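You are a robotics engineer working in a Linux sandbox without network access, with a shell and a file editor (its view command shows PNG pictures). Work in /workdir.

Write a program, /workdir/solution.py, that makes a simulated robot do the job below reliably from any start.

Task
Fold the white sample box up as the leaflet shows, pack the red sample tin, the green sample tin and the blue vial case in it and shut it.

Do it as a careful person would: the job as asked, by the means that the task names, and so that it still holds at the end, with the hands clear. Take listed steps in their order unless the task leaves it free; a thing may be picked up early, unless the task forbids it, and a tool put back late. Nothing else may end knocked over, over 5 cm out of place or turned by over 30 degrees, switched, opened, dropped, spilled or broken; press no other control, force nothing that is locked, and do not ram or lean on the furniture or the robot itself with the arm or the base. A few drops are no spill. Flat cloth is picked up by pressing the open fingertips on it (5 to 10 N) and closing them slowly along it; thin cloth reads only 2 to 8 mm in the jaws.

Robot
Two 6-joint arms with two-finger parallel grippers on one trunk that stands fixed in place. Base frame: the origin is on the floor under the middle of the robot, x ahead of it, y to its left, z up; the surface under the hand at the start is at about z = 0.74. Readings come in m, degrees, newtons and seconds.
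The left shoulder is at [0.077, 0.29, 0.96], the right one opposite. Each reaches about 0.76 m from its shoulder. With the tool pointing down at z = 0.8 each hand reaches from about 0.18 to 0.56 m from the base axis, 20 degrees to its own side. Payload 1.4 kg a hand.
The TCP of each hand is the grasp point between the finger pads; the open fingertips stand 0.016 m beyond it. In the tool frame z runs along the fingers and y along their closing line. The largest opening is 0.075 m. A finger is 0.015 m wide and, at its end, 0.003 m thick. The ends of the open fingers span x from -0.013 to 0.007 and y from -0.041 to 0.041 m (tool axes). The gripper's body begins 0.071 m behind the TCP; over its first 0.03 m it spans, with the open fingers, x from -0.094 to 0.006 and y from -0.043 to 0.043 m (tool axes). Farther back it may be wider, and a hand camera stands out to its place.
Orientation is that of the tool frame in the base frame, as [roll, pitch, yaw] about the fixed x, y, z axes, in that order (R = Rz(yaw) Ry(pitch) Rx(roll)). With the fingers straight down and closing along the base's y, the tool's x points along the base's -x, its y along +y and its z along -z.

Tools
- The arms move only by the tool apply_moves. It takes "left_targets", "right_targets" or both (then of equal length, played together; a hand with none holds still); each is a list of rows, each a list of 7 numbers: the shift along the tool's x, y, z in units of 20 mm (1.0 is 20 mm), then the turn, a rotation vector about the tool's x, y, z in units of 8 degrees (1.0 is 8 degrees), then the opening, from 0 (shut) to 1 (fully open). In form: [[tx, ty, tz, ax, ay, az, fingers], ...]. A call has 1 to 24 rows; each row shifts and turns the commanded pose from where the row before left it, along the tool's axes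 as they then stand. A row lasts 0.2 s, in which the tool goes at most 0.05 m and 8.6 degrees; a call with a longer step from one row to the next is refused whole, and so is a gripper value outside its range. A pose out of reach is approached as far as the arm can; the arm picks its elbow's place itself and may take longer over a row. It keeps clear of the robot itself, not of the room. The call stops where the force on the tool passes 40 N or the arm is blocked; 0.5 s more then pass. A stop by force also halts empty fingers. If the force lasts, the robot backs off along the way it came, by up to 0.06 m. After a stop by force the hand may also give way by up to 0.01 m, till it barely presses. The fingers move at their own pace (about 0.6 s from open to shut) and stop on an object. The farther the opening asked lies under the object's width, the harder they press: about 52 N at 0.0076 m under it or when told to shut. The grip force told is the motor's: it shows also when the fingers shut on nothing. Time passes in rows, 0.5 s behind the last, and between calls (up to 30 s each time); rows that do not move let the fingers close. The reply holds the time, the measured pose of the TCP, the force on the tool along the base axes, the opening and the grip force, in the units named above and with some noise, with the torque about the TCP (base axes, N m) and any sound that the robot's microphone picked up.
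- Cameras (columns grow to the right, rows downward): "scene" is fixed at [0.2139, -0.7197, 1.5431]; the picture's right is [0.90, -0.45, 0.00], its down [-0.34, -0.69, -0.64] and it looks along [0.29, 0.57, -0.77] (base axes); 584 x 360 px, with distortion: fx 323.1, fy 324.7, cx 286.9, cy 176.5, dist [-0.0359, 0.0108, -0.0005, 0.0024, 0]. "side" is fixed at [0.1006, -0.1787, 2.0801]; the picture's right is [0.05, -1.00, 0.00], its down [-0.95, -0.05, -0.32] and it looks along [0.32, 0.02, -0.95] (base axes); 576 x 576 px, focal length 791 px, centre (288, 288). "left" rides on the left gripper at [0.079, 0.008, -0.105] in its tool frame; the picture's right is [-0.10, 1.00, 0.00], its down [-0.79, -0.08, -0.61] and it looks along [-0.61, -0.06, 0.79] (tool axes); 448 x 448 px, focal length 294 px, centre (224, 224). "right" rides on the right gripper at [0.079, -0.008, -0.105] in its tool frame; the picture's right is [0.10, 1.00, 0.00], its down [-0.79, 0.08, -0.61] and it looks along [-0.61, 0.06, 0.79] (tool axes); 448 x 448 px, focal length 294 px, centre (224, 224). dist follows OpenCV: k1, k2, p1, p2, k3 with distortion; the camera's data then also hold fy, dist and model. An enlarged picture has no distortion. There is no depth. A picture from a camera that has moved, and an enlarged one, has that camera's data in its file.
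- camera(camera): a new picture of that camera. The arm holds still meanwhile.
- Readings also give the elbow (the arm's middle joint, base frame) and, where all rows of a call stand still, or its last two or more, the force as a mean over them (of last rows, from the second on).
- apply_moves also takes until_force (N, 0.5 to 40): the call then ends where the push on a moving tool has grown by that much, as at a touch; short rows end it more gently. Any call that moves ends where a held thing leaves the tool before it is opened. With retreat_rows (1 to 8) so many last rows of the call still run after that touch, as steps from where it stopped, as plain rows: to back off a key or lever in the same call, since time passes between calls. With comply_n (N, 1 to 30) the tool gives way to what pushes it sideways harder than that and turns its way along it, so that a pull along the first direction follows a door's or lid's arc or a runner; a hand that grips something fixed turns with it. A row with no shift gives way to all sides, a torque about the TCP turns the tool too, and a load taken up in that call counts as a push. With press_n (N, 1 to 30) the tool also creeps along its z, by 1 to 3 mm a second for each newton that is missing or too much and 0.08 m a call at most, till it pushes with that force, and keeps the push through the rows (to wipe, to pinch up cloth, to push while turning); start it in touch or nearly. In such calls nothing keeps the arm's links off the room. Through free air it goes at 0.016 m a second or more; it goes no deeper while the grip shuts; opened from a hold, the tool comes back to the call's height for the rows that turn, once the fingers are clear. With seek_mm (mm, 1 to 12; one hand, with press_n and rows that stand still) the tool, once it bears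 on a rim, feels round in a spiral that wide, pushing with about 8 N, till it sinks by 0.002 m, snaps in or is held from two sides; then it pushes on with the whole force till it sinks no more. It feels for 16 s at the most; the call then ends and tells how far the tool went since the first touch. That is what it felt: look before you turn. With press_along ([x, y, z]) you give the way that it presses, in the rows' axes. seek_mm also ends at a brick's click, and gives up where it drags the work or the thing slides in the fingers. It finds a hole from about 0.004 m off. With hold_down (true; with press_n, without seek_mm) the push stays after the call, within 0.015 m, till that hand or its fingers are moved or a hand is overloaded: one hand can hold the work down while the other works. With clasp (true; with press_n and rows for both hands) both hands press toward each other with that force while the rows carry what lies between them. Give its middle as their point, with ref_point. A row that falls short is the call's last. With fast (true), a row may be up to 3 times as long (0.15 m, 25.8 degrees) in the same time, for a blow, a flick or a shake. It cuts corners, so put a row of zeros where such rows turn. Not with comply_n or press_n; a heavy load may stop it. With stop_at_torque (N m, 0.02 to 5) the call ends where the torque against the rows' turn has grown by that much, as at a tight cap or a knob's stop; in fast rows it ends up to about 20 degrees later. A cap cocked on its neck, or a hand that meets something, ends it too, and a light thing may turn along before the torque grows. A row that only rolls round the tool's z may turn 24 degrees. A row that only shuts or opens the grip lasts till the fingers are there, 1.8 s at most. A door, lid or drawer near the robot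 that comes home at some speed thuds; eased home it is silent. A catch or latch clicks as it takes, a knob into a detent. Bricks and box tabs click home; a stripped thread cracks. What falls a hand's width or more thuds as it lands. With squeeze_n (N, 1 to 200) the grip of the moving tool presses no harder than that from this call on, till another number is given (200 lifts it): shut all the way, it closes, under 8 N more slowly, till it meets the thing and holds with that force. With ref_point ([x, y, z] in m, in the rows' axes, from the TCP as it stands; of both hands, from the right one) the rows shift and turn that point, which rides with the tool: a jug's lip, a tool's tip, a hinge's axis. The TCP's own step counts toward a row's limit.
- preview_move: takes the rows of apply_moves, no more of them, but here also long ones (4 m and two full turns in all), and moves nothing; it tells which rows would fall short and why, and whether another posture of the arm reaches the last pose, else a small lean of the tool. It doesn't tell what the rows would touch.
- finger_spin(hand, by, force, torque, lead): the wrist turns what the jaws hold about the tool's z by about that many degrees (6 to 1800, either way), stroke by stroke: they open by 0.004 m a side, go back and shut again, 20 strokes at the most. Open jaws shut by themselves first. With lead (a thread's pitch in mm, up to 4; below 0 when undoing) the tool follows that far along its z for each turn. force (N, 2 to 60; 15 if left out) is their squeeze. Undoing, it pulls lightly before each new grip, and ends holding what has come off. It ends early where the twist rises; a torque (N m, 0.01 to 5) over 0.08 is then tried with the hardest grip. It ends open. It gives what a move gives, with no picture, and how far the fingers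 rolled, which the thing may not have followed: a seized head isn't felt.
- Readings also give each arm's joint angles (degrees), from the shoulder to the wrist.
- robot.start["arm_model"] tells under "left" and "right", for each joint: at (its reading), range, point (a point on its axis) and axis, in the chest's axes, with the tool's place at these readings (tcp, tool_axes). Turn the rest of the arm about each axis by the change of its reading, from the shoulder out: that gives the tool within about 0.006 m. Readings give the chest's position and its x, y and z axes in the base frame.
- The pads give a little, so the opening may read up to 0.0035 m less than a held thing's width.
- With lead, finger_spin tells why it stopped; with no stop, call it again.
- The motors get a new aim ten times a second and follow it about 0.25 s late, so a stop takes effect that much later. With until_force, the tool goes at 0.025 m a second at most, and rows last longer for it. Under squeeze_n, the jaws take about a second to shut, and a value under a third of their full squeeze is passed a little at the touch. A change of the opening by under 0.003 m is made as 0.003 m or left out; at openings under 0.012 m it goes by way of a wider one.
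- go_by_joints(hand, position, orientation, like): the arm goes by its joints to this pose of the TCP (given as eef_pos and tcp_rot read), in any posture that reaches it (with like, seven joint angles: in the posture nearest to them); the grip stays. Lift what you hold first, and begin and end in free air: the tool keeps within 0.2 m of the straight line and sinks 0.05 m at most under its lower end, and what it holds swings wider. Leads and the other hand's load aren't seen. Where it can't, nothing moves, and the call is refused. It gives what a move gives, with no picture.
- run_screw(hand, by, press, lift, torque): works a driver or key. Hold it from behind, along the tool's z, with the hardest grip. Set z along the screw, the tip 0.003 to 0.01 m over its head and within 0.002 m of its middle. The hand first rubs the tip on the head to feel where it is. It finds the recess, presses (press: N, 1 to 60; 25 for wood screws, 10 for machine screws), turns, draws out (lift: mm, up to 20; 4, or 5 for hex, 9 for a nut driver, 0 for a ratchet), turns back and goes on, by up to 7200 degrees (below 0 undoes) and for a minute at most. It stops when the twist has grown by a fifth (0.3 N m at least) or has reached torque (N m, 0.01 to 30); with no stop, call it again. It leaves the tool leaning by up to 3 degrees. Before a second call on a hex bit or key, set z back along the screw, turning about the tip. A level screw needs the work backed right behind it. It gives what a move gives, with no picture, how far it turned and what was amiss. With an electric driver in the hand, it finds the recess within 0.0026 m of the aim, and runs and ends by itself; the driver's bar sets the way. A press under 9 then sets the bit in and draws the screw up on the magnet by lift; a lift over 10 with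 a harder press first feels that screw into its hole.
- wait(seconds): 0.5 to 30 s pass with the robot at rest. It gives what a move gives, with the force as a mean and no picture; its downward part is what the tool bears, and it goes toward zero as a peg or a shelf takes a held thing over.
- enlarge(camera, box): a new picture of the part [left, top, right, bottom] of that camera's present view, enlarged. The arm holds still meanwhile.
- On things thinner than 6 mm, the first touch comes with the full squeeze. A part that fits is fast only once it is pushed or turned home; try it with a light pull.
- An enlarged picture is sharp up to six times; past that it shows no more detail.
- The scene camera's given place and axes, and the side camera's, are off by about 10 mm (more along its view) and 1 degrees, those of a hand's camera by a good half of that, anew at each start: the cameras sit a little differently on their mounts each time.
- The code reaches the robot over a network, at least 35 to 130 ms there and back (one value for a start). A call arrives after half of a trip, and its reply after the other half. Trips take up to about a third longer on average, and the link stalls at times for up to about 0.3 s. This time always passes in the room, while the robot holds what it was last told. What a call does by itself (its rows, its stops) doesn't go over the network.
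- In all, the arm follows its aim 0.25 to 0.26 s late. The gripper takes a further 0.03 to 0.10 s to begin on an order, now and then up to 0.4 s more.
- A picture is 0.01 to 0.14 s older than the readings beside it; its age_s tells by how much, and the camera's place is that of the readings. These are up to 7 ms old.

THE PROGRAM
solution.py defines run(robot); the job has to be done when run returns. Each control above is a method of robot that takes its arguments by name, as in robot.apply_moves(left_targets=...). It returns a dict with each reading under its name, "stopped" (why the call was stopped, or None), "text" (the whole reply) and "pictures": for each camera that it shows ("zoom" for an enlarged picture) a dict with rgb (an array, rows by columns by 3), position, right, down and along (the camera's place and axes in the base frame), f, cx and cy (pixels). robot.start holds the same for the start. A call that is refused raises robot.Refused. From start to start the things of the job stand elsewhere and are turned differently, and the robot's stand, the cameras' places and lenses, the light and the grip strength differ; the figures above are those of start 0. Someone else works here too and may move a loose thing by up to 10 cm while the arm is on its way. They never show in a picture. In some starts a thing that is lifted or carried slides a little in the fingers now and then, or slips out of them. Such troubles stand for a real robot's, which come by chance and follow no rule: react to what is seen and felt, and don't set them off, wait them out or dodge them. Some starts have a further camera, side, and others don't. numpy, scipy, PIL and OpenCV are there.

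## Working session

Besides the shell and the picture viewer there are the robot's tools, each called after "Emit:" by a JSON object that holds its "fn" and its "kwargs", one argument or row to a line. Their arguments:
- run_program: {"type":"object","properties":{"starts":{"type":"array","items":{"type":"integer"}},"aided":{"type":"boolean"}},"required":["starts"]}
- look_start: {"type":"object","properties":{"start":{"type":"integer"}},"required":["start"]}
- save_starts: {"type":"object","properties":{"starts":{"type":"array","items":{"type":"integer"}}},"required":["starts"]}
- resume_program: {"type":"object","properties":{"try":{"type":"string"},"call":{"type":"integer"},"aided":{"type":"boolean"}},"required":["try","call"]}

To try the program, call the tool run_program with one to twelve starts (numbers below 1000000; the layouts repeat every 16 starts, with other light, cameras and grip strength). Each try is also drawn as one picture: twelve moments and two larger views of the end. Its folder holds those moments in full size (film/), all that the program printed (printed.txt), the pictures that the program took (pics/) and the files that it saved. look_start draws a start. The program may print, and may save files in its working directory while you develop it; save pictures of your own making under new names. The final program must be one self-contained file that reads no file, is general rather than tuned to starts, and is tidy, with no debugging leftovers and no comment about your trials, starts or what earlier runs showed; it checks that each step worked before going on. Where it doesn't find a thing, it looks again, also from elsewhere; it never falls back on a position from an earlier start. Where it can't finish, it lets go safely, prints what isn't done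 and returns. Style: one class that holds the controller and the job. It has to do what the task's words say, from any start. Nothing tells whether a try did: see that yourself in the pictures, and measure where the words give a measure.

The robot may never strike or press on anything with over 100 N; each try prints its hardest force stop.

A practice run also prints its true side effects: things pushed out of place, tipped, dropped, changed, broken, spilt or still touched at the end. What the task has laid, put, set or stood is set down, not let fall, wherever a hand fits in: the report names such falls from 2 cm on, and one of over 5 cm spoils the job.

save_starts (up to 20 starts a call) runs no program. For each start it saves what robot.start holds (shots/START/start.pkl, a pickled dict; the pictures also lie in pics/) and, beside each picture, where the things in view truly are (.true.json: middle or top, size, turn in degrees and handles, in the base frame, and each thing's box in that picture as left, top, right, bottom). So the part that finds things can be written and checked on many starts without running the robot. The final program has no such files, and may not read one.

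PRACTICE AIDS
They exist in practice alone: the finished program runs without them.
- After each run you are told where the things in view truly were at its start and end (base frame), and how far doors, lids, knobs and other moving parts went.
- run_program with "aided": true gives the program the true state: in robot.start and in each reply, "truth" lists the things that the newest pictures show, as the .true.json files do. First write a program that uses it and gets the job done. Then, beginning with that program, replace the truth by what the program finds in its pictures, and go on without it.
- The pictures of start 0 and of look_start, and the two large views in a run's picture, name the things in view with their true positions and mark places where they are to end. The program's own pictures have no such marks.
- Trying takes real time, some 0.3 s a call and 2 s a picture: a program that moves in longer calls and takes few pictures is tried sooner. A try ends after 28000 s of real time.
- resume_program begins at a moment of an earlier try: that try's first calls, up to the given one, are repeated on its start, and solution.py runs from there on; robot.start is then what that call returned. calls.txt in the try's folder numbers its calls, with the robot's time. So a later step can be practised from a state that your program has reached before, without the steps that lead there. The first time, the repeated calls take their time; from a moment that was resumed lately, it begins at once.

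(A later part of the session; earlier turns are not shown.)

```bash
cd /workdir && cat src/a_geom.py src/b_vision.py
```

```text
"""Folds the sample box, packs the two tins and the vial case in it and shuts it.

All work is planned in the box's frame, in millimetres and degrees: X across the box (away from
the robot), Y toward the front wall, Z up from the table. The arms' readings are several degrees
off, so each hand is calibrated on the way by fitting a model of the box to its camera's pictures.
"""
from types import SimpleNamespace as Record

import cv2
import numpy as np
from scipy.ndimage import map_coordinates
from scipy.spatial.transform import Rotation

LEFT, RIGHT = 'left', 'right'


def vec(*values):
    return np.array(values, float)


def rot(vector):
    """Matrix of a rotation vector in degrees."""
    return cv2.Rodrigues(np.radians(np.array(vector, float)))[0]


def rotvec(matrix):
    """Rotation vector of a matrix, in degrees."""
    return np.degrees(Rotation.from_matrix(matrix).as_rotvec())


def rx(angle):
    return rot((angle, 0, 0))


def ry(angle):
    return rot((0, angle, 0))


def rz(angle):
    return rot((0, 0, angle))


def sin(angle):
    return np.sin(np.radians(angle))


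def cos(angle):
    return np.cos(np.radians(angle))


def norm(vector):
    return float(np.linalg.norm(vector))


# ---------------------------------------------------------------- the arms

JOINTS = [0, 1, 3, 4, 5, 6]                     # the third of the seven readings is no joint
DEAD_BAND = vec(.33, 1.1, .75, .62, .65, .65)   # lag of each joint by friction, degrees
STIFFNESS = np.radians(vec(80, 80, 80, 10, 10, 10))  # of each joint's servo, N m a degree
TIP = vec(0, 0, 16)                             # the fingers' end, from the TCP
FULL_OPENING = 75.
DOWN = np.diag([-1., 1, -1])
UP = vec(0, 0, 1)


def tool(yaw=0, lean=0, toward=0):
    """Tool turned by yaw about the vertical, its fingers leant to point toward an azimuth."""
    return rz(toward) @ ry(-lean) @ rz(yaw - toward) @ DOWN


def push(x=0, y=0, z=0, at=(0, 0, 0)):
    """The load (N and N m) of a force that the hand exerts at an offset from the fingers' end."""
    return np.r_[x, y, z, np.cross(at, (x, y, z)) / 1000]


def landing(place, load):
    """Stations that bring the fingers down gently on a place and then build up a load."""
    return [place + 8 * UP, place + 3 * UP, place, *((None, None, None, load * part) for part in (.06, .12, .2, 1))]


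def make_chain(model, chest):
    axes = np.array(model['axis'])[JOINTS]
    return Record(at=np.array(model['at'])[JOINTS], range=np.array(model['range'])[JOINTS].T,
                  points=(np.array(model['point'])[JOINTS] + chest) * 1000,
                  axes=axes / np.linalg.norm(axes, axis=1)[:, None],
                  tcp=(np.array(model['tcp']) + chest) * 1000,
                  turn=Rotation.from_matrix(np.array(model['tool_axes']).T).as_matrix())


def forward(chain, q):
    """TCP, tool axes, Jacobian (mm and degrees per degree) and the joints' places."""
    turn, shift, points, axes = np.eye(3), np.zeros(3), np.zeros((6, 3)), np.zeros((6, 3))
    for i, angle in enumerate(q - chain.at):
        points[i], axes[i] = turn @ chain.points[i] + shift, turn @ chain.axes[i]
        turn = turn @ rot(chain.axes[i] * angle)
        shift = points[i] - turn @ chain.points[i]
    tcp = turn @ chain.tcp + shift
    return tcp, turn @ chain.turn, np.vstack([np.radians(np.cross(axes, tcp - points)).T, axes.T]), points


def inverse(chain, tcp, turn, q, slack=0):
    """Joint angles near q for a pose, and by how many millimetres they miss it."""
    weight = vec(1, 1, 1, 3, 3, 3)
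    for _ in range(40):
        place, axes, jacobian, _ = forward(chain, q)
        error = np.r_[tcp - place, rotvec(turn @ axes.T)] * weight
        if np.abs(error).max() < .01:
            break
        jacobian = jacobian * weight[:, None]
        step = np.linalg.solve(jacobian.T @ jacobian + .02 * np.eye(6), jacobian.T @ error)
        q = np.clip(q + step * min(1, 10 / np.abs(step).max()), chain.range[0] - slack, chain.range[1] + slack)
    return q, norm(error)


def gravity_torques(chain, q):
    """Rough weight torque on each joint (N m); the joints' flex and play follow it."""
    tcp, turn, jacobian, points = forward(chain, q)
    masses = [(1, 1.3, points[1:3].mean(0)), (2, 1., points[2:4].mean(0)), (3, .45, points[3:5].mean(0)),
              (4, .4, points[5]), (5, .6, tcp + turn @ vec(-40, 0, -90))]
    return np.array([sum(np.cross(place - points[j], vec(0, 0, -.00981 * mass)) @ jacobian[3:, j]
                         for link, mass, place in masses if link >= j) for j in range(6)])


# ---------------------------------------------------------------- the box

CARD = 3.


def set_angle(peak):
    """The angle that a crease keeps after it was held at peak for some seconds."""
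    return max(2 * peak / 3 - 9, min(peak, 8))


def mirrored(half):
    return half + [(-x, y) for x, y in half[::-1]]


def make_panels():
    """Each panel of the flat blank: parent, hinge point, hinge axis, outline, the outline's creases."""
    panels = {
        'base': (None, (0, 0), (1, 0), mirrored([(86.5, -81.6), (86.5, 81.6)]), (0, 1, 2, 3)),
        'front': ('base', (0, 81.6), (1, 0), mirrored([(86.4, 81.6), (87.9, 86.5), (87.9, 130.6)]), (0, 2, 4, 5)),
        'top': ('front', (0, 130.6), (1, 0), mirrored([(83.5, 130.6), (83.5, 137.5)]), (1, 3)),
        'inner': ('top', (0, 137.5), (1, 0), mirrored([(83.5, 137.5), (80.6, 183.9), (65.1, 183.9), (63.1, 186.9),
                                                       (32.2, 186.9), (30, 183.9)]), (2, 4, 6, 8, 11)),
        'back': ('base', (0, -81.6), (-1, 0), mirrored([(86.3, -130.6), (86.3, -81.6)]), (1, 3)),
        'lid': ('back', (0, -130.6), (-1, 0), mirrored([(82.3, -283.2), (82.3, -130.6)]), (0, 1, 2, 3)),
        'flap': ('lid', (0, -283.2), (-1, 0), mirrored([(65, -323.3), (76.9, -283.2)]), (1,))}
    pairs = {
        'side': ('base', (86.5, 0), (0, -1), [(86.5, -78.2), (135.8, -78.2), (135.8, 78.2), (86.5, 78.2)], (0, 2, 3)),
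        'front ear': ('side', (0, 78.2), (1, 0),
                      [(90, 78.2), (133.7, 78.2), (133.7, 117.8), (123.5, 137.8), (90, 137.8)], (0,)),
        'back ear': ('side', (0, -78.2), (-1, 0),
                     [(90, -78.2), (90, -134.3), (123.4, -134.3), (133.7, -114.5), (133.7, -78.2)], (4,)),
        'wing': ('lid', (82.3, 0), (0, -1), [(82.3, -137.4), (82.3, -276.4), (122.9, -260.2), (122.9, -182),
                                             (114.7, -165.4), (106.6, -152.9), (97.3, -143.2), (89.6, -138.4)], (0,))}
    for name, (parent, hinge, axis, outline, creases) in pairs.items():
        for sign, which in ((1, 'far '), (-1, 'near ')):
            panels[which + name] = (which + parent if parent == 'side' else parent, (sign * hinge[0], hinge[1]),
                                    (axis[0], sign * axis[1]), [(sign * x, y) for x, y in outline], creases)
    return panels


PANELS = make_panels()
NAMES = list(PANELS)
SLOTS = [[(s * 29.6, 72.5), (s * 65.8, 72.5), (s * 65.8, 77), (s * 29.6, 77)] for s in (1, -1)]
HULLS = {name: cv2.convexHull(np.array(panel[3], np.float32))[:, 0].astype(float) for name, panel in PANELS.items()}


def panel_frames(folds):
    """For each panel the turn and shift that take its flat coordinates to the box's."""
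    frames = {'base': (np.eye(3), np.zeros(3))}
    for name in NAMES[1:]:
        parent, hinge, axis = PANELS[name][:3]
        turn, shift = frames[parent]
        hinge, fold = vec(*hinge, CARD / 2), rot(vec(*axis, 0) * folds.get(name, 0))
        frames[name] = turn @ fold, shift + turn @ (hinge - fold @ hinge)
    return frames


def winding(outline):
    edges = np.roll(outline, -1, 0) - outline
    return edges, np.sign(np.sum(outline[:, 0] * edges[:, 1] - outline[:, 1] * edges[:, 0]))


def make_samples(gap=4.):
    """Points on the cut edges: panel, x, y, tangent, normal into the card."""
    samples = []
    for k, name in enumerate(NAMES):
        loops = [(*PANELS[name][3:], 1)] + [(slot, (), -1) for slot in SLOTS if name == 'base']
        for outline, creases, sense in loops:
            outline = np.array(outline, float)
            edges, sign = winding(outline)
            for i, edge in enumerate(edges):
                count, along = max(1, round(norm(edge) / gap)), edge / norm(edge)
                samples += [(k, *(outline[i] + edge * (j + .5) / count), *along, *(along[::-1] * (-1, 1) * sign * sense))
                            for j in range(count) if i not in creases]
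    return np.array(samples)


SAMPLES = make_samples()


def inside(hull, points):
    edges, sign = winding(hull)
    offsets = points[:, None] - hull
    return (sign * (edges[:, 0] * offsets[..., 1] - edges[:, 1] * offsets[..., 0]) > 0).all(1)


# ---------------------------------------------------------------- pictures

def make_view(picture):
    rgb = np.asarray(picture['rgb'])
    gray = cv2.GaussianBlur(rgb.astype(np.float32).mean(2), (0, 0), .7)
    white = np.percentile(gray, 96)
    dark = cv2.morphologyEx((gray < .33 * white).astype(np.uint8), cv2.MORPH_OPEN, np.ones((9, 9), np.uint8))
    return Record(rgb=rgb, gray=gray, white=white, dark=cv2.dilate(dark, np.ones((7, 7), np.uint8)),
                  size=vec(*gray.shape[::-1]), eye=np.array(picture['position']) * 1000,
                  turn=Rotation.from_matrix(np.array([picture[k] for k in ('right', 'down', 'along')]).T).as_matrix(),
                  focal=vec(picture['f'], picture.get('fy', picture['f'])),
                  centre=vec(picture['cx'], picture['cy']) - .5, dist=picture.get('dist'))


def project(view, points):
    """Pixels of points that are given in the camera's frame."""
    flat = points[..., :2] / np.maximum(points[..., 2:], 1)
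    if view.dist is not None:
        k1, k2, p1, p2, k3 = view.dist
        x, y = flat[..., 0], flat[..., 1]
        r = np.minimum(x * x + y * y, 2)
        scale = 1 + r * (k1 + r * (k2 + r * k3))
        flat = np.stack([x * scale + 2 * p1 * x * y + p2 * (r + 2 * x * x),
                         y * scale + p1 * (r + 2 * y * y) + 2 * p2 * x * y], -1)
    return flat * view.focal + view.centre


def sample(image, pixels, order=1):
    return map_coordinates(image, [pixels[..., 1], pixels[..., 0]], order=order, mode='nearest')


def find_eye(view, mount, opening):
    """The hand camera's true place in the tool's frame, from where it sees the open fingertips."""
    tips = vec((4.5, -opening / 2 - 2, 15), (4.5, opening / 2 + 2, 15))
    expected = project(view, (tips - mount.eye) @ mount.turn)
    across = (expected[1] - expected[0]) / norm(expected[1] - expected[0])
    down, grid, rays = vec(-across[1], across[0]), np.arange(-45, 45, .25), []
    for pixel in expected:
        patch = sample(view.rgb.astype(np.float32).mean(2),
                       pixel + grid[None, :, None] * across + grid[:, None, None] * down, 3)
        dark, light = np.percentile(patch[-80:], 8), np.median(patch[:200])
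        count, labels, stats, _ = cv2.connectedComponentsWithStats((patch < (dark + light) / 2).astype(np.uint8))
        fingers = [i for i in range(1, count) if stats[i, 1] > 0 and stats[i, 1] + stats[i, 3] == len(grid)]
        if not fingers or light < 2.2 * dark:
            return None
        finger = max(fingers, key=lambda i: stats[i, 4])
        top = stats[finger, 1]
        column = np.nonzero(labels[top:top + 4] == finger)[1].mean()
        ray = mount.turn @ np.r_[(pixel + (grid[0] + column / 4) * across + grid[top] * down - view.centre) / view.focal, 1]
        rays.append(np.eye(3) - np.outer(ray, ray) / (ray @ ray))
    eye = np.linalg.solve(sum(rays), sum(ray @ tip for ray, tip in zip(rays, tips)))
    return eye if norm(rays[0] @ (eye - tips[0])) < .9 and norm(eye - mount.eye) < 24 else None


def edge_points(frames, eye, index, face=None):
    """Edge samples on the card's face that looks at the eye: points, tangents, inward normals, face, face normals."""
    samples = SAMPLES[index]
    panel = samples[:, 0].astype(int)
    turns, shifts = (np.array([frames[name][i] for name in NAMES])[panel] for i in (0, 1))
    points, tangents, inward = (turns[..., 0] * samples[:, i, None] + turns[..., 1] * samples[:, i + 1, None]
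                                for i in (1, 3, 5))
    normals = turns[..., 2]
    points = points + shifts + CARD / 2 * normals
    if face is None:
        face = np.sign(((eye - points) * normals).sum(1))
    return points + CARD / 2 * face[:, None] * normals, tangents, inward, face, normals


def hidden(frames, eye, points, owner):
    covered = np.zeros(len(points), bool)
    for k, name in enumerate(NAMES):
        turn, shift = frames[name]
        origin, local = (eye - shift) @ turn - (0, 0, CARD / 2), (points - shift) @ turn - (0, 0, CARD / 2)
        behind = np.flatnonzero((local[:, 2] * origin[2] < 0) & (owner != k))
        local = local[behind]
        crossing = local + (origin - local) * (local[:, 2] / (local[:, 2] - origin[2]))[:, None]
        covered[behind[inside(HULLS[name], crossing[:, :2])]] = True
    return covered


def match_edges(view, frames, turn, eye, reach):
    """Finds the picture's edge beside each edge sample that a camera (turn, eye in the box's frame) should see."""
    index = np.arange(len(SAMPLES))
    points, tangents, inward, face, normals = edge_points(frames, eye, index)
    local, rays = (points - eye) @ turn, eye - points
    pixels = project(view, local)
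    shown = ((local[:, 2] > 30) & (pixels > 3).all(1) & (pixels < view.size - 4).all(1)
             & (np.abs((rays * normals).sum(1)) > .12 * np.linalg.norm(rays, axis=1)))
    shown[shown] = ~hidden(frames, eye, points[shown], SAMPLES[shown, 0])
    index, tangents, inward, face, pixels, local = (a[shown] for a in (index, tangents, inward, face, pixels, local))
    along = project(view, local + tangents @ turn) - pixels
    along /= np.linalg.norm(along, axis=1)[:, None] + 1e-9
    outward = along[:, ::-1] * (1, -1)
    outward *= -np.sign(((project(view, local + inward @ turn) - pixels) * outward).sum(1))[:, None]
    steps = np.arange(-reach - 3, reach + 3.1)
    line = pixels[:, None] + steps[:, None] * outward[:, None]
    profile = sum(sample(view.gray, line + side * along[:, None]) for side in (-1.5, 0, 1.5)) / 3 / view.white
    fall = profile[:, :-2] - profile[:, 2:]
    middle, line, steps = fall[:, 2:-2], line[:, 3:-3], steps[3:-3]
    peaks = ((middle >= fall[:, 1:-3]) & (middle > fall[:, 3:-1]) & (middle > .05) & (profile[:, :-6] > .45)
             & (sample(view.dark, line, 0) == 0) & (line > 2).all(2) & (line < view.size - 3).all(2))
    score = np.where(peaks, np.minimum(middle, .15) * np.exp(-.7 * (steps / reach) ** 2), 0)
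    rows, best = np.arange(len(index)), score.argmax(1)
    before, peak, after = (fall[rows, best + i] for i in (1, 2, 3))
    offset = steps[best] + np.clip(.5 * (before - after) / np.minimum(before - 2 * peak + after, -1e-6), -.5, .5)
    hit = score[rows, best] > 0
    return Record(index=index[hit], face=face[hit], normal=outward[hit], pixels=(pixels + offset[:, None] * outward)[hit],
                  shown=index[sample(view.dark, pixels, 0) == 0], expected=pixels)


def fit_edges(view, model, size, reaches, guess=None):
    """Fits model(x) = (folds, camera turn, eye) to a picture; x has a standard normal prior."""
    x = np.zeros(size) if guess is None else guess
    for reach in reaches:
        folds, turn, eye = model(x)
        found = match_edges(view, panel_frames(folds), turn, eye, reach)

        def misfit(at):
            folds, turn, eye = model(at)
            points = edge_points(panel_frames(folds), eye, found.index, found.face)[0]
            return ((project(view, (points - eye) @ turn) - found.pixels) * found.normal).sum(1)

        error, step = misfit(x), np.zeros(size)
        jacobian = np.array([(misfit(x + nudge * 1e-3) - error) * 1e3 for nudge in np.eye(size)]).T
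        for scale in np.geomspace(reach, max(reach / 5, .7), 6):
            weight = 1 / (1 + ((error + jacobian @ step) / scale) ** 2) ** 2 / max(1.5, reach / 2) ** 2
            information = jacobian.T @ (jacobian * weight[:, None]) + np.eye(size)
            step = -np.linalg.solve(information, jacobian.T @ (weight * error) + x)
        x = x + step
    fitting = found.index[np.abs(error + jacobian @ step) < 1.2]
    return Record(x=x, cov=np.linalg.inv(information), fitting=fitting, shown=found.shown, found=found,
                  score=len(fitting) - 1.5 * x @ x)
```

```bash
cd /workdir && cat src/c_ctl.py
```

```text
# ---------------------------------------------------------------- the controller and the job

# Each arm's error in the joints, true less read, as five terms a joint: zero offset, flex, drag by friction,
# play, and a rest that fades with the posture. The estimate holds the box's x, y, z and yaw before them.
ERROR_MEAN = np.r_[np.zeros(12), np.full(6, -.12), np.zeros(12)]
ERROR_SPREAD = np.r_[1.5, 2.5, 3, 3, 2.5, 2, .01, .08, .2, .8, .7, .1, np.full(6, .07),
                     .01, .01, .01, .3, .5, .7, .2, .15, .2, .3, .35, .3]
USUAL_TORQUES = vec(0, 10.5, 4.8, .3, 0, 0)
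MOST_STRAIN = 85.   # a command much farther from the hand than this counts as a blocked arm


class Unfinished(Exception):
    """The job can't go on."""


class Mishap(Exception):
    """A step went wrong; it may be tried again."""


class BoxJob:
    def __init__(self, robot):
        self.robot, self.state = robot, robot.start
        self.mean = np.r_[0, 0, 740, 0, ERROR_MEAN, ERROR_MEAN]
        self.cov = np.diag(np.r_[15, 15, 3, 2, ERROR_SPREAD, ERROR_SPREAD] ** 2)
        self.folds = {name: 0. for name in NAMES[1:]}
        self.arms = {}
        for k, hand in enumerate((LEFT, RIGHT)):
            chain = make_chain(robot.start['arm_model'][hand], vec(*robot.start['chest position']))
            self.arms[hand] = Record(chain=chain, terms=slice(4 + 30 * k, 34 + 30 * k), drag=np.zeros(6),
                                     seen_at=chain.at, mount=None, eye=None, opening=FULL_OPENING)
            self.find_mount(hand, make_view(robot.start['pictures'][hand]))
        for hand in self.arms:
            self.take_over(hand)

    # ------------------------------------------------------------ readings

    def call(self, control, **arguments):
        reply = getattr(self.robot, control)(**arguments)
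        if 'left_eef_pos' in reply:
            self.state = reply
        return reply

    def read_pose(self, hand):
        return (vec(*self.state[hand + '_eef_pos']) * 1000,
                Rotation.from_euler('xyz', self.state[hand + '_tcp_rot'], degrees=True).as_matrix())

    def read_joints(self, hand):
        return inverse(self.arms[hand].chain, *self.read_pose(hand), vec(*self.state[hand + '_joint angles'])[JOINTS], 5)[0]

    def error_terms(self, arm, q):
        """The matrix that takes an arm's part of the estimate to its joints' errors at the angles q."""
        torques = gravity_torques(arm.chain, q)
        terms = np.ones(6), torques - USUAL_TORQUES, arm.drag, np.tanh(torques / .05), np.full(6, self.likeness(arm, q))
        return np.hstack([np.diag(term) for term in terms])

    @staticmethod
    def likeness(arm, q):
        return np.exp(-norm((q - arm.seen_at) * (1, 1, 1, 1, 1, .4)) / 60)

    def box_frame(self, mean=None):
        mean = self.mean if mean is None else mean
        return mean[:3], rz(mean[3])

    def to_box(self, place, turn):
        origin, axes = self.box_frame()
        return (place - origin) @ axes, axes.T @ turn

    def to_base(self, place, turn):
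        origin, axes = self.box_frame()
        return origin + axes @ place, axes @ turn

    def true_pose(self, hand, q=None):
        """Where the fingers' end is taken to be, in the base frame."""
        arm = self.arms[hand]
        q = self.read_joints(hand) if q is None else q
        tcp, turn = forward(arm.chain, q + self.error_terms(arm, q) @ self.mean[arm.terms])[:2]
        return tcp + turn @ TIP, turn

    def tip(self, hand):
        """Where the fingers' end is taken to be, in the box's frame."""
        return self.to_box(*self.true_pose(hand))

    # ------------------------------------------------------------ motion

    def resync(self, hand):
        """Takes the measured pose as the commanded one, as the robot does after a stop."""
        arm = self.arms[hand]
        arm.command, arm.q = self.read_pose(hand), self.read_joints(hand)
        arm.drag, arm.load, arm.strain = np.zeros(6), push(), np.zeros(6)

    def take_over(self, hand):
        """Sets the robot's commanded pose to a known one: that which the hand has now, in free air."""
        self.resync(hand)
        self.call('go_by_joints', hand=hand, position=self.state[hand + '_eef_pos'],
                  orientation=self.state[hand + '_tcp_rot'], like=self.state[hand + '_joint angles'])

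    def aim(self, hand):
        """The pose that the hand was last sent to, in the box's frame, its opening and its load."""
        arm = self.arms[hand]
        return (*self.to_box(*self.true_pose(hand, arm.q)), arm.opening, arm.load)

    def command_for(self, arm, place, turn, load):
        """The pose to command so that the fingers' end truly comes to a pose in the box's frame and exerts a load."""
        place, turn = self.to_base(place, turn)
        error = self.error_terms(arm, arm.q) @ self.mean[arm.terms]
        q, miss = inverse(arm.chain, place - turn @ TIP, turn, arm.q + error, 8)
        force, torque = load.reshape(2, 3) @ self.box_frame()[1].T
        jacobian = forward(arm.chain, q)[2]
        strain = (np.degrees(jacobian[:3]).T @ force / 1000
                  + jacobian[3:].T @ (torque + np.cross(turn @ TIP, force) / 1000)) / STIFFNESS
        strain *= MOST_STRAIN / max(norm(jacobian[:3] @ strain), MOST_STRAIN)
        q = q - self.error_terms(arm, q - error) @ self.mean[arm.terms]
        if miss > 3 or (q < arm.chain.range[0] - 1).any() or (q > arm.chain.range[1] + 1).any():
            raise Mishap(f'a pose is out of reach {np.round(q)} {miss:.0f}')
        change = q - arm.q + .1 * (strain - arm.strain)
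        arm.load, arm.strain = load, strain
        arm.drag, arm.q = np.clip(arm.drag + np.sign(change) * np.maximum(np.abs(change) - .02, 0) / .08, -1, 1), q
        return forward(arm.chain, np.clip(q + strain + DEAD_BAND * arm.drag, *arm.chain.range))[:2]

    def move(self, paths, step=25, swing=6, rest=0, **options):
        """Takes each hand through its stations (place, turn, opening, load; None keeps one); both pass theirs together."""
        before = {hand: Record(**vars(arm)) for hand, arm in self.arms.items()}
        try:
            rows = self.plan(paths, step, swing, rest)
        except Mishap:
            for hand, arm in before.items():
                vars(self.arms[hand]).update(vars(arm))
            raise
        heard = ''
        for first in range(0, len(next(iter(rows.values()))), 24):
            reply = self.call('apply_moves', **{hand + '_targets': rows[hand][first:first + 24] for hand in rows}, **options)
            trouble = reply['stopped'] or next((f'{key}: {reply[key]}' for key in reply if 'out of reach' in key), None)
            if trouble:
                for hand in rows:
                    self.resync(hand)
                raise Mishap(f'a move was cut short ({trouble})')
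            heard += reply['text']
        return heard

    def plan(self, paths, step, swing, rest):
        last = {hand: self.aim(hand) for hand in paths}
        rows = {hand: [] for hand in paths}
        for k in range(max(map(len, paths.values()))):
            legs = {}
            for hand, path in paths.items():
                station = path[k] if k < len(path) else ()
                station = (*(station if isinstance(station, tuple) else (station,)), None, None, None, None)
                goal = [old if new is None else new for old, new in zip(last[hand], station)]
                legs[hand], last[hand] = (last[hand], goal, rotvec(last[hand][1].T @ goal[1])), goal
            count = max(int(max(.1, norm(goal[0] - start[0]) / step, norm(turn) / swing, norm(goal[3][:3] - start[3][:3]) / 5) - .02) + 1
                        for start, goal, turn in legs.values())
            for part in np.arange(1, count + 1) / count:
                poses = {hand: self.command_for(self.arms[hand], start[0] + (goal[0] - start[0]) * part,
                                                start[1] @ rot(turn * part), start[3] + (goal[3] - start[3]) * part)
                         for hand, (start, goal, turn) in legs.items()}
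                self.add_rows(rows, poses, {hand: last[hand][2] for hand in paths})
        for _ in range(rest):
            self.add_rows(rows, {hand: self.arms[hand].command for hand in paths}, {hand: last[hand][2] for hand in paths})
        return rows

    def add_rows(self, rows, poses, openings):
        """Appends to each hand's rows as many as the longest way to these commanded poses needs."""
        ways = {hand: (place - self.arms[hand].command[0], rotvec(self.arms[hand].command[1].T @ turn))
                for hand, (place, turn) in poses.items()}
        count = max(int(max(norm(shift) / 49, norm(turn) / 8.5)) + 1 for shift, turn in ways.values())
        for hand, (shift, turn) in ways.items():
            arm = self.arms[hand]
            for k in range(count):
                axes = arm.command[1] @ rot(turn * k / count)
                rows[hand].append([*(shift @ axes / count / 20).tolist(), *(turn / count / 8).tolist(),
                                   float(np.clip(openings[hand] / FULL_OPENING, 0, 1))])
            arm.command, arm.opening = poses[hand], openings[hand]

    def travel(self, goals, height=85, rest=1):
        """Takes hands to (place, turn, opening) by way of a height at which they pass over the box."""
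        paths = {}
        for hand, (place, turn, opening) in goals.items():
            start = self.aim(hand)[0]
            paths[hand] = [(vec(*start[:2], max(start[2], height)), None, None, push()),
                           (vec(*place[:2], max(place[2], height)), turn, opening), vec(*place)]
        self.move(paths, step=40, swing=8.3, rest=rest)

    # ------------------------------------------------------------ calibration

    def loosen_box(self, shift, turn):
        """Tells the estimate that the box may have moved by about so much."""
        self.cov[:4, :4] += np.diag(vec(shift, shift, 0, turn) ** 2)

    def find_mount(self, hand, view):
        """Notes where the hand's camera is said to sit and, once both open fingertips show, where it truly sits."""
        arm = self.arms[hand]
        if arm.mount is None:
            tcp, turn = self.read_pose(hand)
            arm.mount = Record(eye=(view.eye - tcp) @ turn, turn=turn.T @ view.turn)
        if arm.eye is None and self.state[hand + '_width'] > .07:
            arm.eye = find_eye(view, arm.mount, self.state[hand + '_width'] * 1000)

    def snap(self, hand):
        """A picture of a hand's camera, and the joint angles that the readings gave for it."""
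        arm = self.arms[hand]
        view = make_view(self.call('camera', camera=hand)['pictures'][hand])
        self.find_mount(hand, view)
        turn = view.turn @ arm.mount.turn.T
        return view, inverse(arm.chain, view.eye - turn @ arm.mount.eye, turn, self.read_joints(hand), 5)[0]

    def look(self, hand, loose=None):
        """Fits the box to a hand's picture, and so mends the estimate and the loose folds (name: spread)."""
        arm, loose = self.arms[hand], loose or {}
        view, q = self.snap(hand)
        if arm.eye is None:
            return None
        rest, kept = np.arange(arm.terms.stop - 6, arm.terms.stop), self.likeness(arm, q) * .9
        self.mean[rest] *= kept
        self.cov[rest] *= kept
        self.cov[:, rest] *= kept
        self.cov[rest, rest] += (1 - kept ** 2) * ERROR_SPREAD[-6:] ** 2
        arm.seen_at = q
        terms = self.error_terms(arm, q)
        tcp, turn, jacobian, _ = forward(arm.chain, q + terms @ self.mean[arm.terms])
        origin = self.mean[:3]
        # How the tool's pose about its TCP, as seen from the box, changes with the estimate.
        effect = np.zeros((6, len(self.mean)))
        effect[:, arm.terms], effect[:3, :3] = jacobian @ terms, -np.eye(3)
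        effect[:, 3] = -np.r_[np.radians(np.cross((0, 0, 1), tcp - origin)), 0, 0, 1]
        spread = effect @ self.cov @ effect.T + np.diag(vec(.3, .3, .3, .1, .1, .1) ** 2)
        root = np.linalg.cholesky(spread)

        def model(x):
            change = root @ x[:6]
            axes = rot(change[3:]) @ turn
            eye, camera = self.to_box(tcp + change[:3] + axes @ arm.eye, axes @ arm.mount.turn)
            return {**self.folds, **{name: self.folds[name] + loose[name] * v for name, v in zip(loose, x[6:])}}, camera, eye

        doubt = 2.5 * np.sqrt(np.trace(spread[:3, :3])) + 5 * np.sqrt(np.trace(spread[3:, 3:])) + 2 * max(loose.values(), default=0)
        reaches = [r for r in (70, 50, 30, 20, 14, 8) if r < doubt + 10]
        fit = max((fit_edges(view, model, 6 + len(loose), (*reaches[k:], 5, 3, 3)) for k in range(min(3, len(reaches)))),
                  key=lambda result: result.score)
        fit.view, fit.model = view, model
        fit.good = len(fit.fitting) > max(25, .5 * len(fit.shown))
        if fit.good:
            gain = self.cov @ effect.T @ np.linalg.inv(root).T
            self.folds = model(fit.x)[0]
            self.mean = self.mean + gain @ fit.x[:6]
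            self.cov = self.cov - gain @ (np.eye(6) - fit.cov[:6, :6]) @ gain.T
        return fit
```

```bash
cd /workdir && cat src/d_fold.py src/x_dbg.py exp/s1.py
```

```text
    # ------------------------------------------------------------ moving the blank

    def press(self, grips, force=17):
        """Sets each hand's shut fingers down on the card at its (spot, turn)."""
        self.travel({hand: (vec(*spot, 30), turn, 0) for hand, (spot, turn) in grips.items()}, rest=0)
        self.move({hand: landing(vec(*spot, CARD + 1), push(z=-force)) for hand, (spot, turn) in grips.items()}, step=15)

    def lift_off(self, *hands, height=70):
        self.move({hand: [(None, None, None, push()), self.aim(hand)[0] + height * UP] for hand in hands}, step=35, rest=1)

    def drag(self, hand, spot, goal):
        """Slides the box toward goal (x, y, yaw in the base frame) under two fingertips pressed on it at spot.

        Friction lets the box turn only while it slides, so the hand goes to and fro as it turns: across the
        arm's own direction, as a push along that would jam.
        """
        start, spot = self.mean[[0, 1, 3]], vec(*spot, CARD)
        reach = self.to_base(spot, DOWN)[0] - self.arms[hand].chain.points[0]
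        turn = tool(np.degrees(np.arctan2(reach[1], reach[0])) + 90 - start[2] - (goal[2] - start[2]) / 2)
        shift, twist = vec(*(goal[:2] - start[:2]), 0) @ rz(start[2]), goal[2] - start[2]
        strokes = 1 if abs(twist) < 2 + norm(shift) / 25 else 2 * int(abs(twist) / 7 + 1)
        path, place = [], spot
        for k in range(1, strokes + 1):
            part = k / strokes
            way = part * shift + rz(part * twist) @ (spot + (strokes - k) % 2 * 50 * turn[:, 0]) - place
            place, along = place + way, way / max(norm(way), 3)
            path += [(None, None, None, push(*(8 * along[:2]), -13) + np.r_[np.zeros(5), np.clip(twist / 10, -.4, .4)]),
                     (place + (.1 * norm(way) + 4) * along, rz(1.25 * part * twist) @ turn)]
        self.travel({hand: (spot + 25 * UP, turn, FULL_OPENING)}, height=40, rest=0)
        self.move({hand: [*landing(spot, push(z=-13)), *path]}, step=10, swing=3, rest=1)
        self.lift_off(hand)
        self.mean[[0, 1, 3]] = goal
        self.loosen_box(4 + .1 * norm(shift) + strokes, 2 + .25 * abs(twist))

    # ------------------------------------------------------------ folding

    def pinch(self, hand, hinge, outward, length, yaw, roll=42, tilt=-3.5, gap=5, rest=-5, squeeze=10, inward=4):
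        """Lifts a flat panel's edge well off the table with one hand.

        One pad is closed against the panel's edge while the other fingertip, pressed on the card, slides
        just over the crease. The hand then rolls about the crease and takes the panel along.
        """
        out, hinge = rz(outward)[:, 0], vec(*hinge, CARD)

        def station(inset, lean, width, opening, force=20, share=1., inward=0):
            along = out * cos(lean) + UP * sin(lean)
            return (hinge - inset * out + along * width / 2, tool(yaw, lean, outward), opening,
                    push(*(-force * UP - inward * along), at=-along * width / 2 * share))

        span = length + rest
        down = station(15 - gap, tilt, length + 15, length + 15, share=.2)
        self.move({hand: [(down[0] + 25 * UP, *down[1:3]), *landing(down[0], down[3])]}, step=15)
        self.move({hand: [station(min(15 - gap, width - length + 2), tilt, width, width, share=.2)
                          for width in np.linspace(length + 15, span, 6)[1:]]}, rest=1)
        self.move({hand: [station(rest + 2, tilt, span, span + 4, share=.7)]}, rest=1)
        self.move({hand: [station(rest + 2, tilt, span, span - 8, share=.7, inward=inward)]}, rest=4, squeeze_n=squeeze)
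        path = [station(rest + 2, lean, span, span - 8, inward=inward) for lean in np.linspace(tilt, roll, 25)[1:]]
        self.move({hand: path})
        self.call('wait', seconds=1.5)
        self.trace(hand, 'roll')
        self.move({hand: [station(rest, roll, span + 8, FULL_OPENING, 10), station(rest, roll, FULL_OPENING, FULL_OPENING, 10),
                          station(rest, roll / 2, FULL_OPENING, FULL_OPENING, 0), (down[0] + 70 * UP, tool(yaw))]},
                  step=35, swing=8, rest=1, squeeze_n=200)
        self.loosen_box(4, 1)
        return set_angle(roll)

    def sweep(self, hand, hinge, outward, length, turn, offset, angle, peak):
        """Pushes a lifted panel over to peak with the shut fingers, sets the crease and eases it back."""
        out, hinge = rz(outward)[:, 0], vec(*hinge, CARD / 2)
        grip = np.clip(length * sin(angle) - 6, 6, 10)

        def station(fold, force):
            along, normal = out * cos(fold) + UP * sin(fold), out * sin(fold) - UP * cos(fold)
            depth = np.interp(fold, (60, 90), (grip, 11))
            if fold < 90:
                return hinge + length * along + CARD / 2 * normal - depth * UP + offset * out, turn, 0, push(*(-force * out))
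            return hinge + (length - depth) * along + (CARD / 2 + offset * sin(fold)) * normal, turn, 0, push(*(-force * normal))

        start = station(angle, 0)[0]
        self.travel({hand: (start + 14 * out + 30 * UP, turn, 0)}, rest=0)
        self.move({hand: [start + 14 * out]}, step=12, rest=1)
        self.trace(hand, 'low')
        self.move({hand: [start, *(station(fold, 5) for fold in np.linspace(angle, peak, int((peak - angle) / 9) + 2))]}, step=8)
        self.call('wait', seconds=4)
        self.trace(hand, 'peak')
        back = set_angle(peak) - 20
        self.move({hand: [station(fold, 0) for fold in np.linspace(peak, back, 7)] + [station(back, 0)[0] + 8 * out + 40 * UP]}, step=15)
        self.loosen_box(3, 1.5)
        return set_angle(peak)

    def fold_ear(self, hand, side, end, peak=148):
        """Turns an ear in with one finger while the other backs the side wall, and sets the crease."""
        turn, wall = tool(-90 * end, 18, -90 * end), 86.5

        def station(fold, opening=None, clear=0):
            reach = CARD / 2 + clear + 9 * max(cos(fold), 0) + 9 * sin(fold)
            x, y = -38 * sin(fold) + reach * cos(fold), 38 * cos(fold) + reach * sin(fold)
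            opening = opening or max(CARD / 2 - x, 10)
            return vec(side * (wall + x + opening / 2), end * (78.2 + y), 22), turn, opening

        start = station(0, 60, 16)
        self.travel({hand: start}, rest=0)
        self.trace(hand, 'ear low')
        self.move({hand: [station(fold, 60) for fold in range(0, 91, 15)]
                   + [station(105, 52), *(station(fold) for fold in np.linspace(120, peak, 4))]}, step=12)
        self.call('wait', seconds=4)
        self.trace(hand, 'ear peak')
        last = station(70, 40, 2)
        self.move({hand: [station(fold) for fold in (135, 120, 105)] + [station(90, 44), last, last[0] + 60 * UP]}, step=15)
        self.loosen_box(2, 1)
        return set_angle(peak)

    def roll_front(self, hand, turn):
        """Raises the front wall by its inner wall, rolls that over the ears and squeezes the tabs home."""
        lifted = self.folds['inner']

        def tip(folds, depth):
            frame, total = panel_frames(folds)['inner'], sum(folds.values())
            if total < 90:
                return frame[0] @ vec(0, 183.9, 0) + frame[1] + vec(0, 3.5, -depth)
            return frame[0] @ vec(0, 183.9 - depth, -2) + frame[1]

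        grip = np.clip(46.4 * sin(lifted) - 6, 6, 10)
        path = []
        for part in np.linspace(0, 1, 17):
            folds = {'front': 90 * part, 'top': 45 * part, 'inner': lifted + (45 - lifted) * part}
            total, opening = sum(folds.values()), np.interp(part, (.15, .75), (0, 58))
            force = np.interp(total, (40, 90), (3, 1)) * vec(0, -sin(max(total, 90)), cos(max(total, 90)))
            path.append((tip(folds, np.interp(total, (60, 90), (grip, 11))) + (0, opening / 2, 0), turn, opening, push(*force)))
        self.travel({hand: (path[0][0] + (0, 14, 30), turn, 0)}, rest=0)
        self.move({hand: [path[0][0] + (0, 14, 0)]}, step=12, rest=1)
        self.move({hand: path[:9]}, step=10)
        self.trace(hand, 'half')
        self.move({hand: path[9:]}, step=10)
        self.trace(hand, 'over')
        path = []
        for fold in np.linspace(0, 90, 10):
            inner = vec(0, 74.7 - 36 * cos(fold) - 1.5 * sin(fold), 50.5 - 36 * sin(fold) + 1.5 * cos(fold))
            opening = np.interp(fold, (0, 60), (97, 83.1)) - inner[1]
            path.append((inner + (0, opening / 2, 0), turn, opening, push(z=-4 * cos(fold))))
        for k in (0, 3, 6):
            self.move({hand: path[k:k + 3 + (k == 6)]}, step=8)
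            self.trace(hand, 'down')
        self.move({hand: [(None, None, 0)]}, rest=2)
        self.trace(hand, 'squeezed')
        self.move({hand: [(None, None, 30)]}, rest=2)
        self.move({hand: [self.aim(hand)[0] + 80 * UP]})


np.set_printoptions(precision=1, suppress=True, linewidth=200)
TRUE_NAMES = {'right side': 'near side', 'left side': 'far side', 'right back ear': 'near back ear', 'left back ear': 'far back ear',
  'right front ear': 'near front ear', 'left front ear': 'far front ear', 'front wall': 'front', 'wall top': 'top', 'inner wall': 'inner',
  'back wall': 'back', 'lid': 'lid', 'right lid wing': 'near wing', 'left lid wing': 'far wing', 'lid flap': 'flap'}
def short(n): return ''.join(w[0] for w in n.split()) if ' ' in n else n
class Dbg(BoxJob):
    n = 0; truth = None
    def call(s, control, **k):
        r = BoxJob.call(s, control, **k); s.n += 1; s.truth = r.get('truth', s.truth)
        if 'left_eef_pos' in r:
            for l in r['text'].split('\n'):
                if l.strip() and not l.startswith(('time_s', 'left_', 'right_', 'chest', 'left joints', 'right joints')): print('   MSG', s.n, l[:200])
            if control == 'apply_moves':
                with open('log.txt', 'a') as f:
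                    for h, a in s.arms.items():
                        q = s.read_joints(h); J = forward(a.chain, q)[2]; qc = inverse(a.chain, *a.command, q, 5)[0]
                        tau = np.degrees(J[:3]).T@r[h+'_wrist_force']/1000+J[3:].T@r[h+'_torque']
                        print(s.n, int(h == RIGHT), *np.round(np.r_[q, qc, tau, a.q, a.drag], 3), file=f)
        return r
    def mark(s, tag):
        import pickle
        d = {k: v for k, v in s.__dict__.items() if k not in ('robot', 'state', 'v0')}
        d['pics0'] = {c: {k: (np.zeros(np.shape(v), np.uint8) if k == 'rgb' else v) for k, v in p.items()} for c, p in getattr(s, 'pics0', None).items()}
        pickle.dump(d, open(f'mark_{tag}.pkl', 'wb')); print(f'MARK {tag} call {s.n} t={s.state["time_s"]:.0f}')
    @classmethod
    def make(c, robot):
        if 'SAVED' not in globals():
            s = c(robot); s.pics0 = robot.start['pictures']; return s
        import pickle, base64, zlib
        s = c.__new__(c); s.__dict__.update(pickle.loads(zlib.decompress(base64.b64decode(SAVED)))); s.robot = robot; s.state = robot.start
        if 'left_eef_pos' not in s.state: s.call('wait', seconds=.5)
        return s
    def tfolds(s):
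        return {TRUE_NAMES.get(t['name'][17:], t['name'][17:]): t['now'] for t in s.truth or [] if 'now' in t and t['name'].startswith('white sample box')}
    def tbox(s):
        for t in s.truth or []:
            if t['name'] == 'white sample box': return vec(t['centre'][0]*1000, t['centre'][1]*1000, t['centre'][2]*1000-1.5, (t['yaw'] % 360)-180, t['tilt'])
    def from_truth(s):
        s.truth = s.truth or s.robot.start['truth']; b = s.tbox(); s.mean[[0, 1, 3]] = b[[0, 1, 3]]; s.folds.update(s.tfolds())
        s.cov[:4, :] = 0; s.cov[:, :4] = 0; s.cov[:4, :4] = np.diag(vec(1, 1, .5, .5)**2)
    def ang(s):
        b = s.tbox(); o = ' '.join(f'{short(k)}={v:.0f}' for k, v in sorted(s.tfolds().items()) if abs(v) > .7)
        return o + ('' if b is None else f' | d {b[:4]-s.mean[:4]} t{b[4]:.0f}'.replace('  ', ' '))
    def say(s, h, tag=''):
        p, R = s.tip(h); a = s.aim(h)
        print(s.n, tag, h[0], p, 'e', p-a[0], 'r', rotvec(R@a[1].T), 'F', vec(*s.state[h+'_wrist_force'])@s.box_frame()[1], 'w', round(s.state[h+'_width']*1000, 1), 'g', round(s.state[h+'_grip_force']), s.ang())
    def look(s, h, loose=None, **k):
        p0, R0 = s.tip(h); f = BoxJob.look(s, h, loose, **k)
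        if f is None: print(s.n, 'look', h, 'no eye'); return f
        p, R = s.tip(h)
        print(s.n, 'look', h[0], 'ok' if f.good else 'BAD', len(f.fitting), '/', len(f.shown), 'dp', p-p0, 'dr', rotvec(R@R0.T), ' '.join(f'{short(k)}={s.folds[k]:.0f}' for k in loose or {}))
        im = cv2.resize(np.ascontiguousarray(f.view.rgb[..., ::-1]), None, fx=2, fy=2, interpolation=cv2.INTER_CUBIC)
        for pts, col, r in ((f.found.expected, (0, 0, 255), 6), (f.found.pixels, (0, 255, 0), 4)):
            for u in pts: cv2.circle(im, tuple(int(round(a)) for a in ((u+.5)*2-.5)*4), r, col, -1, cv2.LINE_AA, 2)
        cv2.imwrite(f'fit{s.n:03d}.jpg', im)
        return f
    def zoom(s, cam, p=(0, 0, 20), size=330):
        v = make_view(s.pics0[cam]) if not hasattr(s, 'v0') or cam not in s.v0 else s.v0[cam]
        s.v0 = {**getattr(s, 'v0', {}), cam: v}
        c = (s.to_base(vec(*p), np.eye(3))[0]-v.eye)@v.turn; uv = project(v, c); r = size/2*v.focal[0]/c[2]; uv = np.clip(uv, r, v.size-r)
        return s.call('enlarge', camera=cam, box=[int(uv[0]-r), int(uv[1]-r), int(uv[0]+r), int(uv[1]+r)])
    def trace(s, h, tag): s.say(h, tag)
    def to_standard(s, S=(395, -50, 0)):
        S = vec(*S); s.from_truth(); y0 = s.mean[3]
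        s.travel({LEFT: (s.to_box(vec(330, 300, 900), DOWN)[0], tool(-y0), 75), RIGHT: (vec(-20, -40, 80), tool(-y0), 75)}, rest=3); s.look(RIGHT)
        for it in range(6):
            now = s.mean[[0, 1, 3]]; d = S-now
            if norm(d[:2]) < 10 and abs(d[2]) < 4: break
            s.drag(RIGHT, (0, -45), now+d*(*[min(1, 130/norm(d[:2]))]*2, min(1, 16/abs(d[2]))))
            s.look(RIGHT); print('   box', s.mean[:4], s.ang())


def run(robot):
    s = Dbg.make(robot); R = RIGHT; L = LEFT
    s.to_standard(); s.mark('std')
    for h, nm, hinge, outward, length, yaw, roll in ((R, 'far side', (86.5, -50), 0, 49.3, 90, 50), (R, 'near side', (-86.5, -30), 180, 49.3, 90, 50)):
        out = rz(outward)[:, 0]
        s.travel({h: (vec(*hinge, 60)+out*(length-30), tool(yaw), 75)}, height=70, rest=2); s.look(h)
        s.folds[nm] = s.pinch(h, hinge, outward, length, yaw, roll); s.look(h, {nm: 4})
    s.travel({R: (vec(0, -220, 100), tool(0), 75), L: (vec(0, 110, 80), tool(0, 25, -60), 75)}, rest=2); s.look(L)
    s.press({L: ((0, 60), tool(0, 30, -70))})
    for nm, sg, turn, off in (('far side', 1, tool(0, 18, 35), 8), ('near side', -1, tool(80, 10, 0), 4)):
        s.travel({R: (vec(sg*110, -45, 80), turn, 0)}, rest=2); s.look(R, {nm: 3})
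        s.folds[nm] = s.sweep(R, (sg*86.5, -45), 90-90*sg, 49.3, turn, off, s.folds[nm], 142); s.look(R, {nm: 8}); print(s.ang())
    s.mark('sides')
```

View /workdir/start0/pics/000_side.png

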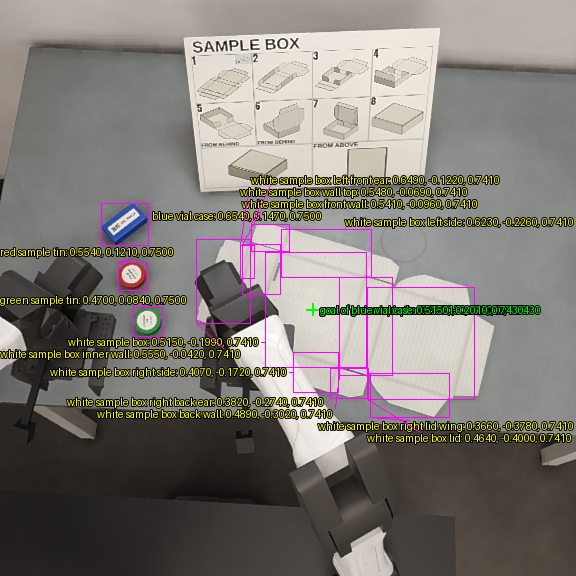

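```bash
cd /workdir && cat off.py && ls runs/024_start15 runs/024_start15/film v | head -120 && cat shots/15/pics/*side.true.json | head -c 5000
```

```text
import os,sys,glob,pickle,json
os.chdir('/workdir')
exec(''.join(open(_f).read() for _f in sorted(glob.glob('src/[a-h]_*.py'))))
np.set_printoptions(precision=1,suppress=True,linewidth=200)
def loadpic(f):
    f=f.rsplit('.',1)[0]; j=json.load(open(f+'.json')); j['rgb']=cv2.imread(f+'.png')[...,::-1]; return j
LAY=np.load('layouts.npy')
def tile(ims,cols,w,out='v/a.png'):
    ims=[cv2.resize(i,(w,int(i.shape[0]*w/i.shape[1])),interpolation=cv2.INTER_AREA) for i in ims]; h=max(i.shape[0] for i in ims)
    M=np.zeros((h*((len(ims)+cols-1)//cols),w*cols,3),np.uint8)
    for k,i in enumerate(ims): M[k//cols*h:k//cols*h+i.shape[0],k%cols*w:k%cols*w+w]=i
    cv2.imwrite(out,M)
ST=pickle.load(open('shots/1/start.pkl','rb'))
CH={h:make_chain(ST['arm_model'][h],vec(*ST['chest position'])) for h in (LEFT,RIGHT)}
def reach(h,box,p,T,q=None):
    "joint angles and the least margin to a limit (deg); box=(x,y,yaw)"
    B=rz(box[2]); P=vec(box[0],box[1],740)+B@p; T=B@T; c=CH[h]
    q,m=inverse(c,P-T@TIP,T,c.at if q is None else q,30)
    if m>1 or q[2]<2: return q,-99
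    return q,min((q-c.range[0]).min(),(c.range[1]-q).min(),(q[2]-25)/2)
runs/024_start15:
calls.txt
film
film.png
fit004.jpg
fit008.jpg
fit010.jpg
fit017.jpg
fit019.jpg
fit026.jpg
fit028.jpg
fit032.jpg
fit038.jpg
fit040.jpg
fit046.jpg
log.txt
mark_pinched.pkl
mark_sides.pkl
pics
printed.txt
solution.py

runs/024_start15/film:
00_0s.png
01_6s.png
02_20s.png
03_28s.png
04_34s.png
05_46s.png
06_51s.png
07_66s.png
08_73s.png
09_79s.png
10_92s.png
11_92s.png

v:
a.png
all_scene.png
all_side.png
b.png
c.png
rect.png
{"time_s": 0.0, "things": [{"name": "white sample box", "centre": [0.353, -0.045, 0.741], "size": [0.173, 0.163, 0.003], "yaw": -172.0, "tilt": 0, "foot_top_z": [0.74, 0.743], "box": [204, 238, 319, 354]}, {"name": "red sample tin", "centre": [0.588, 0.24, 0.75], "size": [0.049, 0.049, 0.021], "yaw": 145.0, "tilt": 0, "foot_top_z": [0.74, 0.761], "box": [435, 410, 469, 443]}, {"name": "white sample box inside", "top": [0.353, -0.047, 0.743], "size": [0.146, 0.126], "yaw": -172.0}, {"name": "green sample tin", "centre": [0.267, 0.242, 0.75], "size": [0.049, 0.049, 0.021], "yaw": -108.0, "tilt": 0, "foot_top_z": [0.74, 0.761], "box": [411, 221, 441, 251]}, {"name": "blue vial case", "centre": [0.358, 0.295, 0.75], "size": [0.075, 0.042, 0.021], "yaw": -3.0, "tilt": 0, "foot_top_z": [0.74, 0.761], "box": [449, 261, 481, 307]}, {"name": "white sample box right side", "centre": [0.243, -0.061, 0.741], "moves": "turns", "axis": [-0.14, 0.99, 0.0], "pivot": [0.267, -0.058, 0.741], "now": 0.0, "shut_open": [90.0, 0.0], "box": [201, 222, 296, 256]}, {"name": "white sample box right front ear", "centre": [0.228, 0.045, 0.741], "handles": [[0.229, 0.068, 0.741]], "moves": "turns", "axis": [0.99, 0.14, 0.0], "pivot": [0.231, 0.016, 0.741], "now": -0.0, "shut_open": [90.0, 0.0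], "box": [295, 228, 329, 237]}, {"name": "white sample box front wall", "centre": [0.338, 0.06, 0.741], "moves": "turns", "axis": [0.99, 0.14, 0.0], "pivot": [0.341, 0.036, 0.741], "now": -0.0, "shut_open": [90.0, 0.0], "box": [298, 233, 349, 334]}, {"name": "white sample box wall top", "centre": [0.334, 0.088, 0.741], "moves": "turns", "axis": [0.99, 0.14, 0.0], "pivot": [0.334, 0.084, 0.741], "now": -0.0, "shut_open": [90.0, 0.0], "box": [326, 234, 352, 326]}, {"name": "white sample box inner wall", "centre": [0.33, 0.115, 0.741], "handles": [[0.327, 0.131, 0.741]], "moves": "turns", "axis": [0.99, 0.14, 0.0], "pivot": [0.333, 0.091, 0.741], "now": 0.0, "shut_open": [90.0, 0.0], "box": [330, 230, 380, 326]}, {"name": "white sample box right back ear", "centre": [0.258, -0.166, 0.741], "handles": [[0.266, -0.186, 0.741]], "moves": "turns", "axis": [-0.99, -0.14, 0.0], "pivot": [0.254, -0.139, 0.741], "now": 0.0, "shut_open": [90.0, 0.0], "box": [170, 231, 206, 261]}, {"name": "white sample box back wall", "centre": [0.368, -0.15, 0.741], "moves": "turns", "axis": [-0.99, -0.14, 0.0], "pivot": [0.365, -0.126, 0.741], "now": -0.0, "shut_open": [90.0, 0.0], "box": [175, 256, 221, 360]}, {"name": "white sample box left side", "centre": [0.463, -0.029, 0.741], "moves": "turns", "axis": [0.14, -0.99, 0.0], "pivot": [0.439, -0.033, 0.741], "now": 0.0, "shut_open": [90.0, 0.0], "box": [222, 334, 324, 383]}, {"name": "white sample box left front ear", "centre": [0.447, 0.077, 0.741], "handles": [[0.434, 0.098, 0.741]], "moves": "turns", "axis": [0.99, 0.14, 0.0], "pivot": [0.452, 0.048, 0.741], "now": -0.0, "shut_open": [90.0, 0.0], "box": [318, 329, 358, 362]}, {"name": "white sample box left back ear", "centre": [0.478, -0.134, 0.741], "handles": [[0.471, -0.156, 0.741]], "moves":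 "turns", "axis": [-0.99, -0.14, 0.0], "pivot": [0.475, -0.106, 0.741], "now": 0.0, "shut_open": [90.0, 0.0], "box": [189, 355, 227, 386]}, {"name": "white sample box right lid wing", "centre": [0.283, -0.268, 0.741], "handles": [[0.271, -0.281, 0.741]], "moves": "turns", "axis": [-0.14, 0.99, 0.0], "pivot": [0.302, -0.262, 0.741], "now": 0.0, "shut_open": [90.0, 0.0], "box": [90, 248, 172, 280]}]}
```

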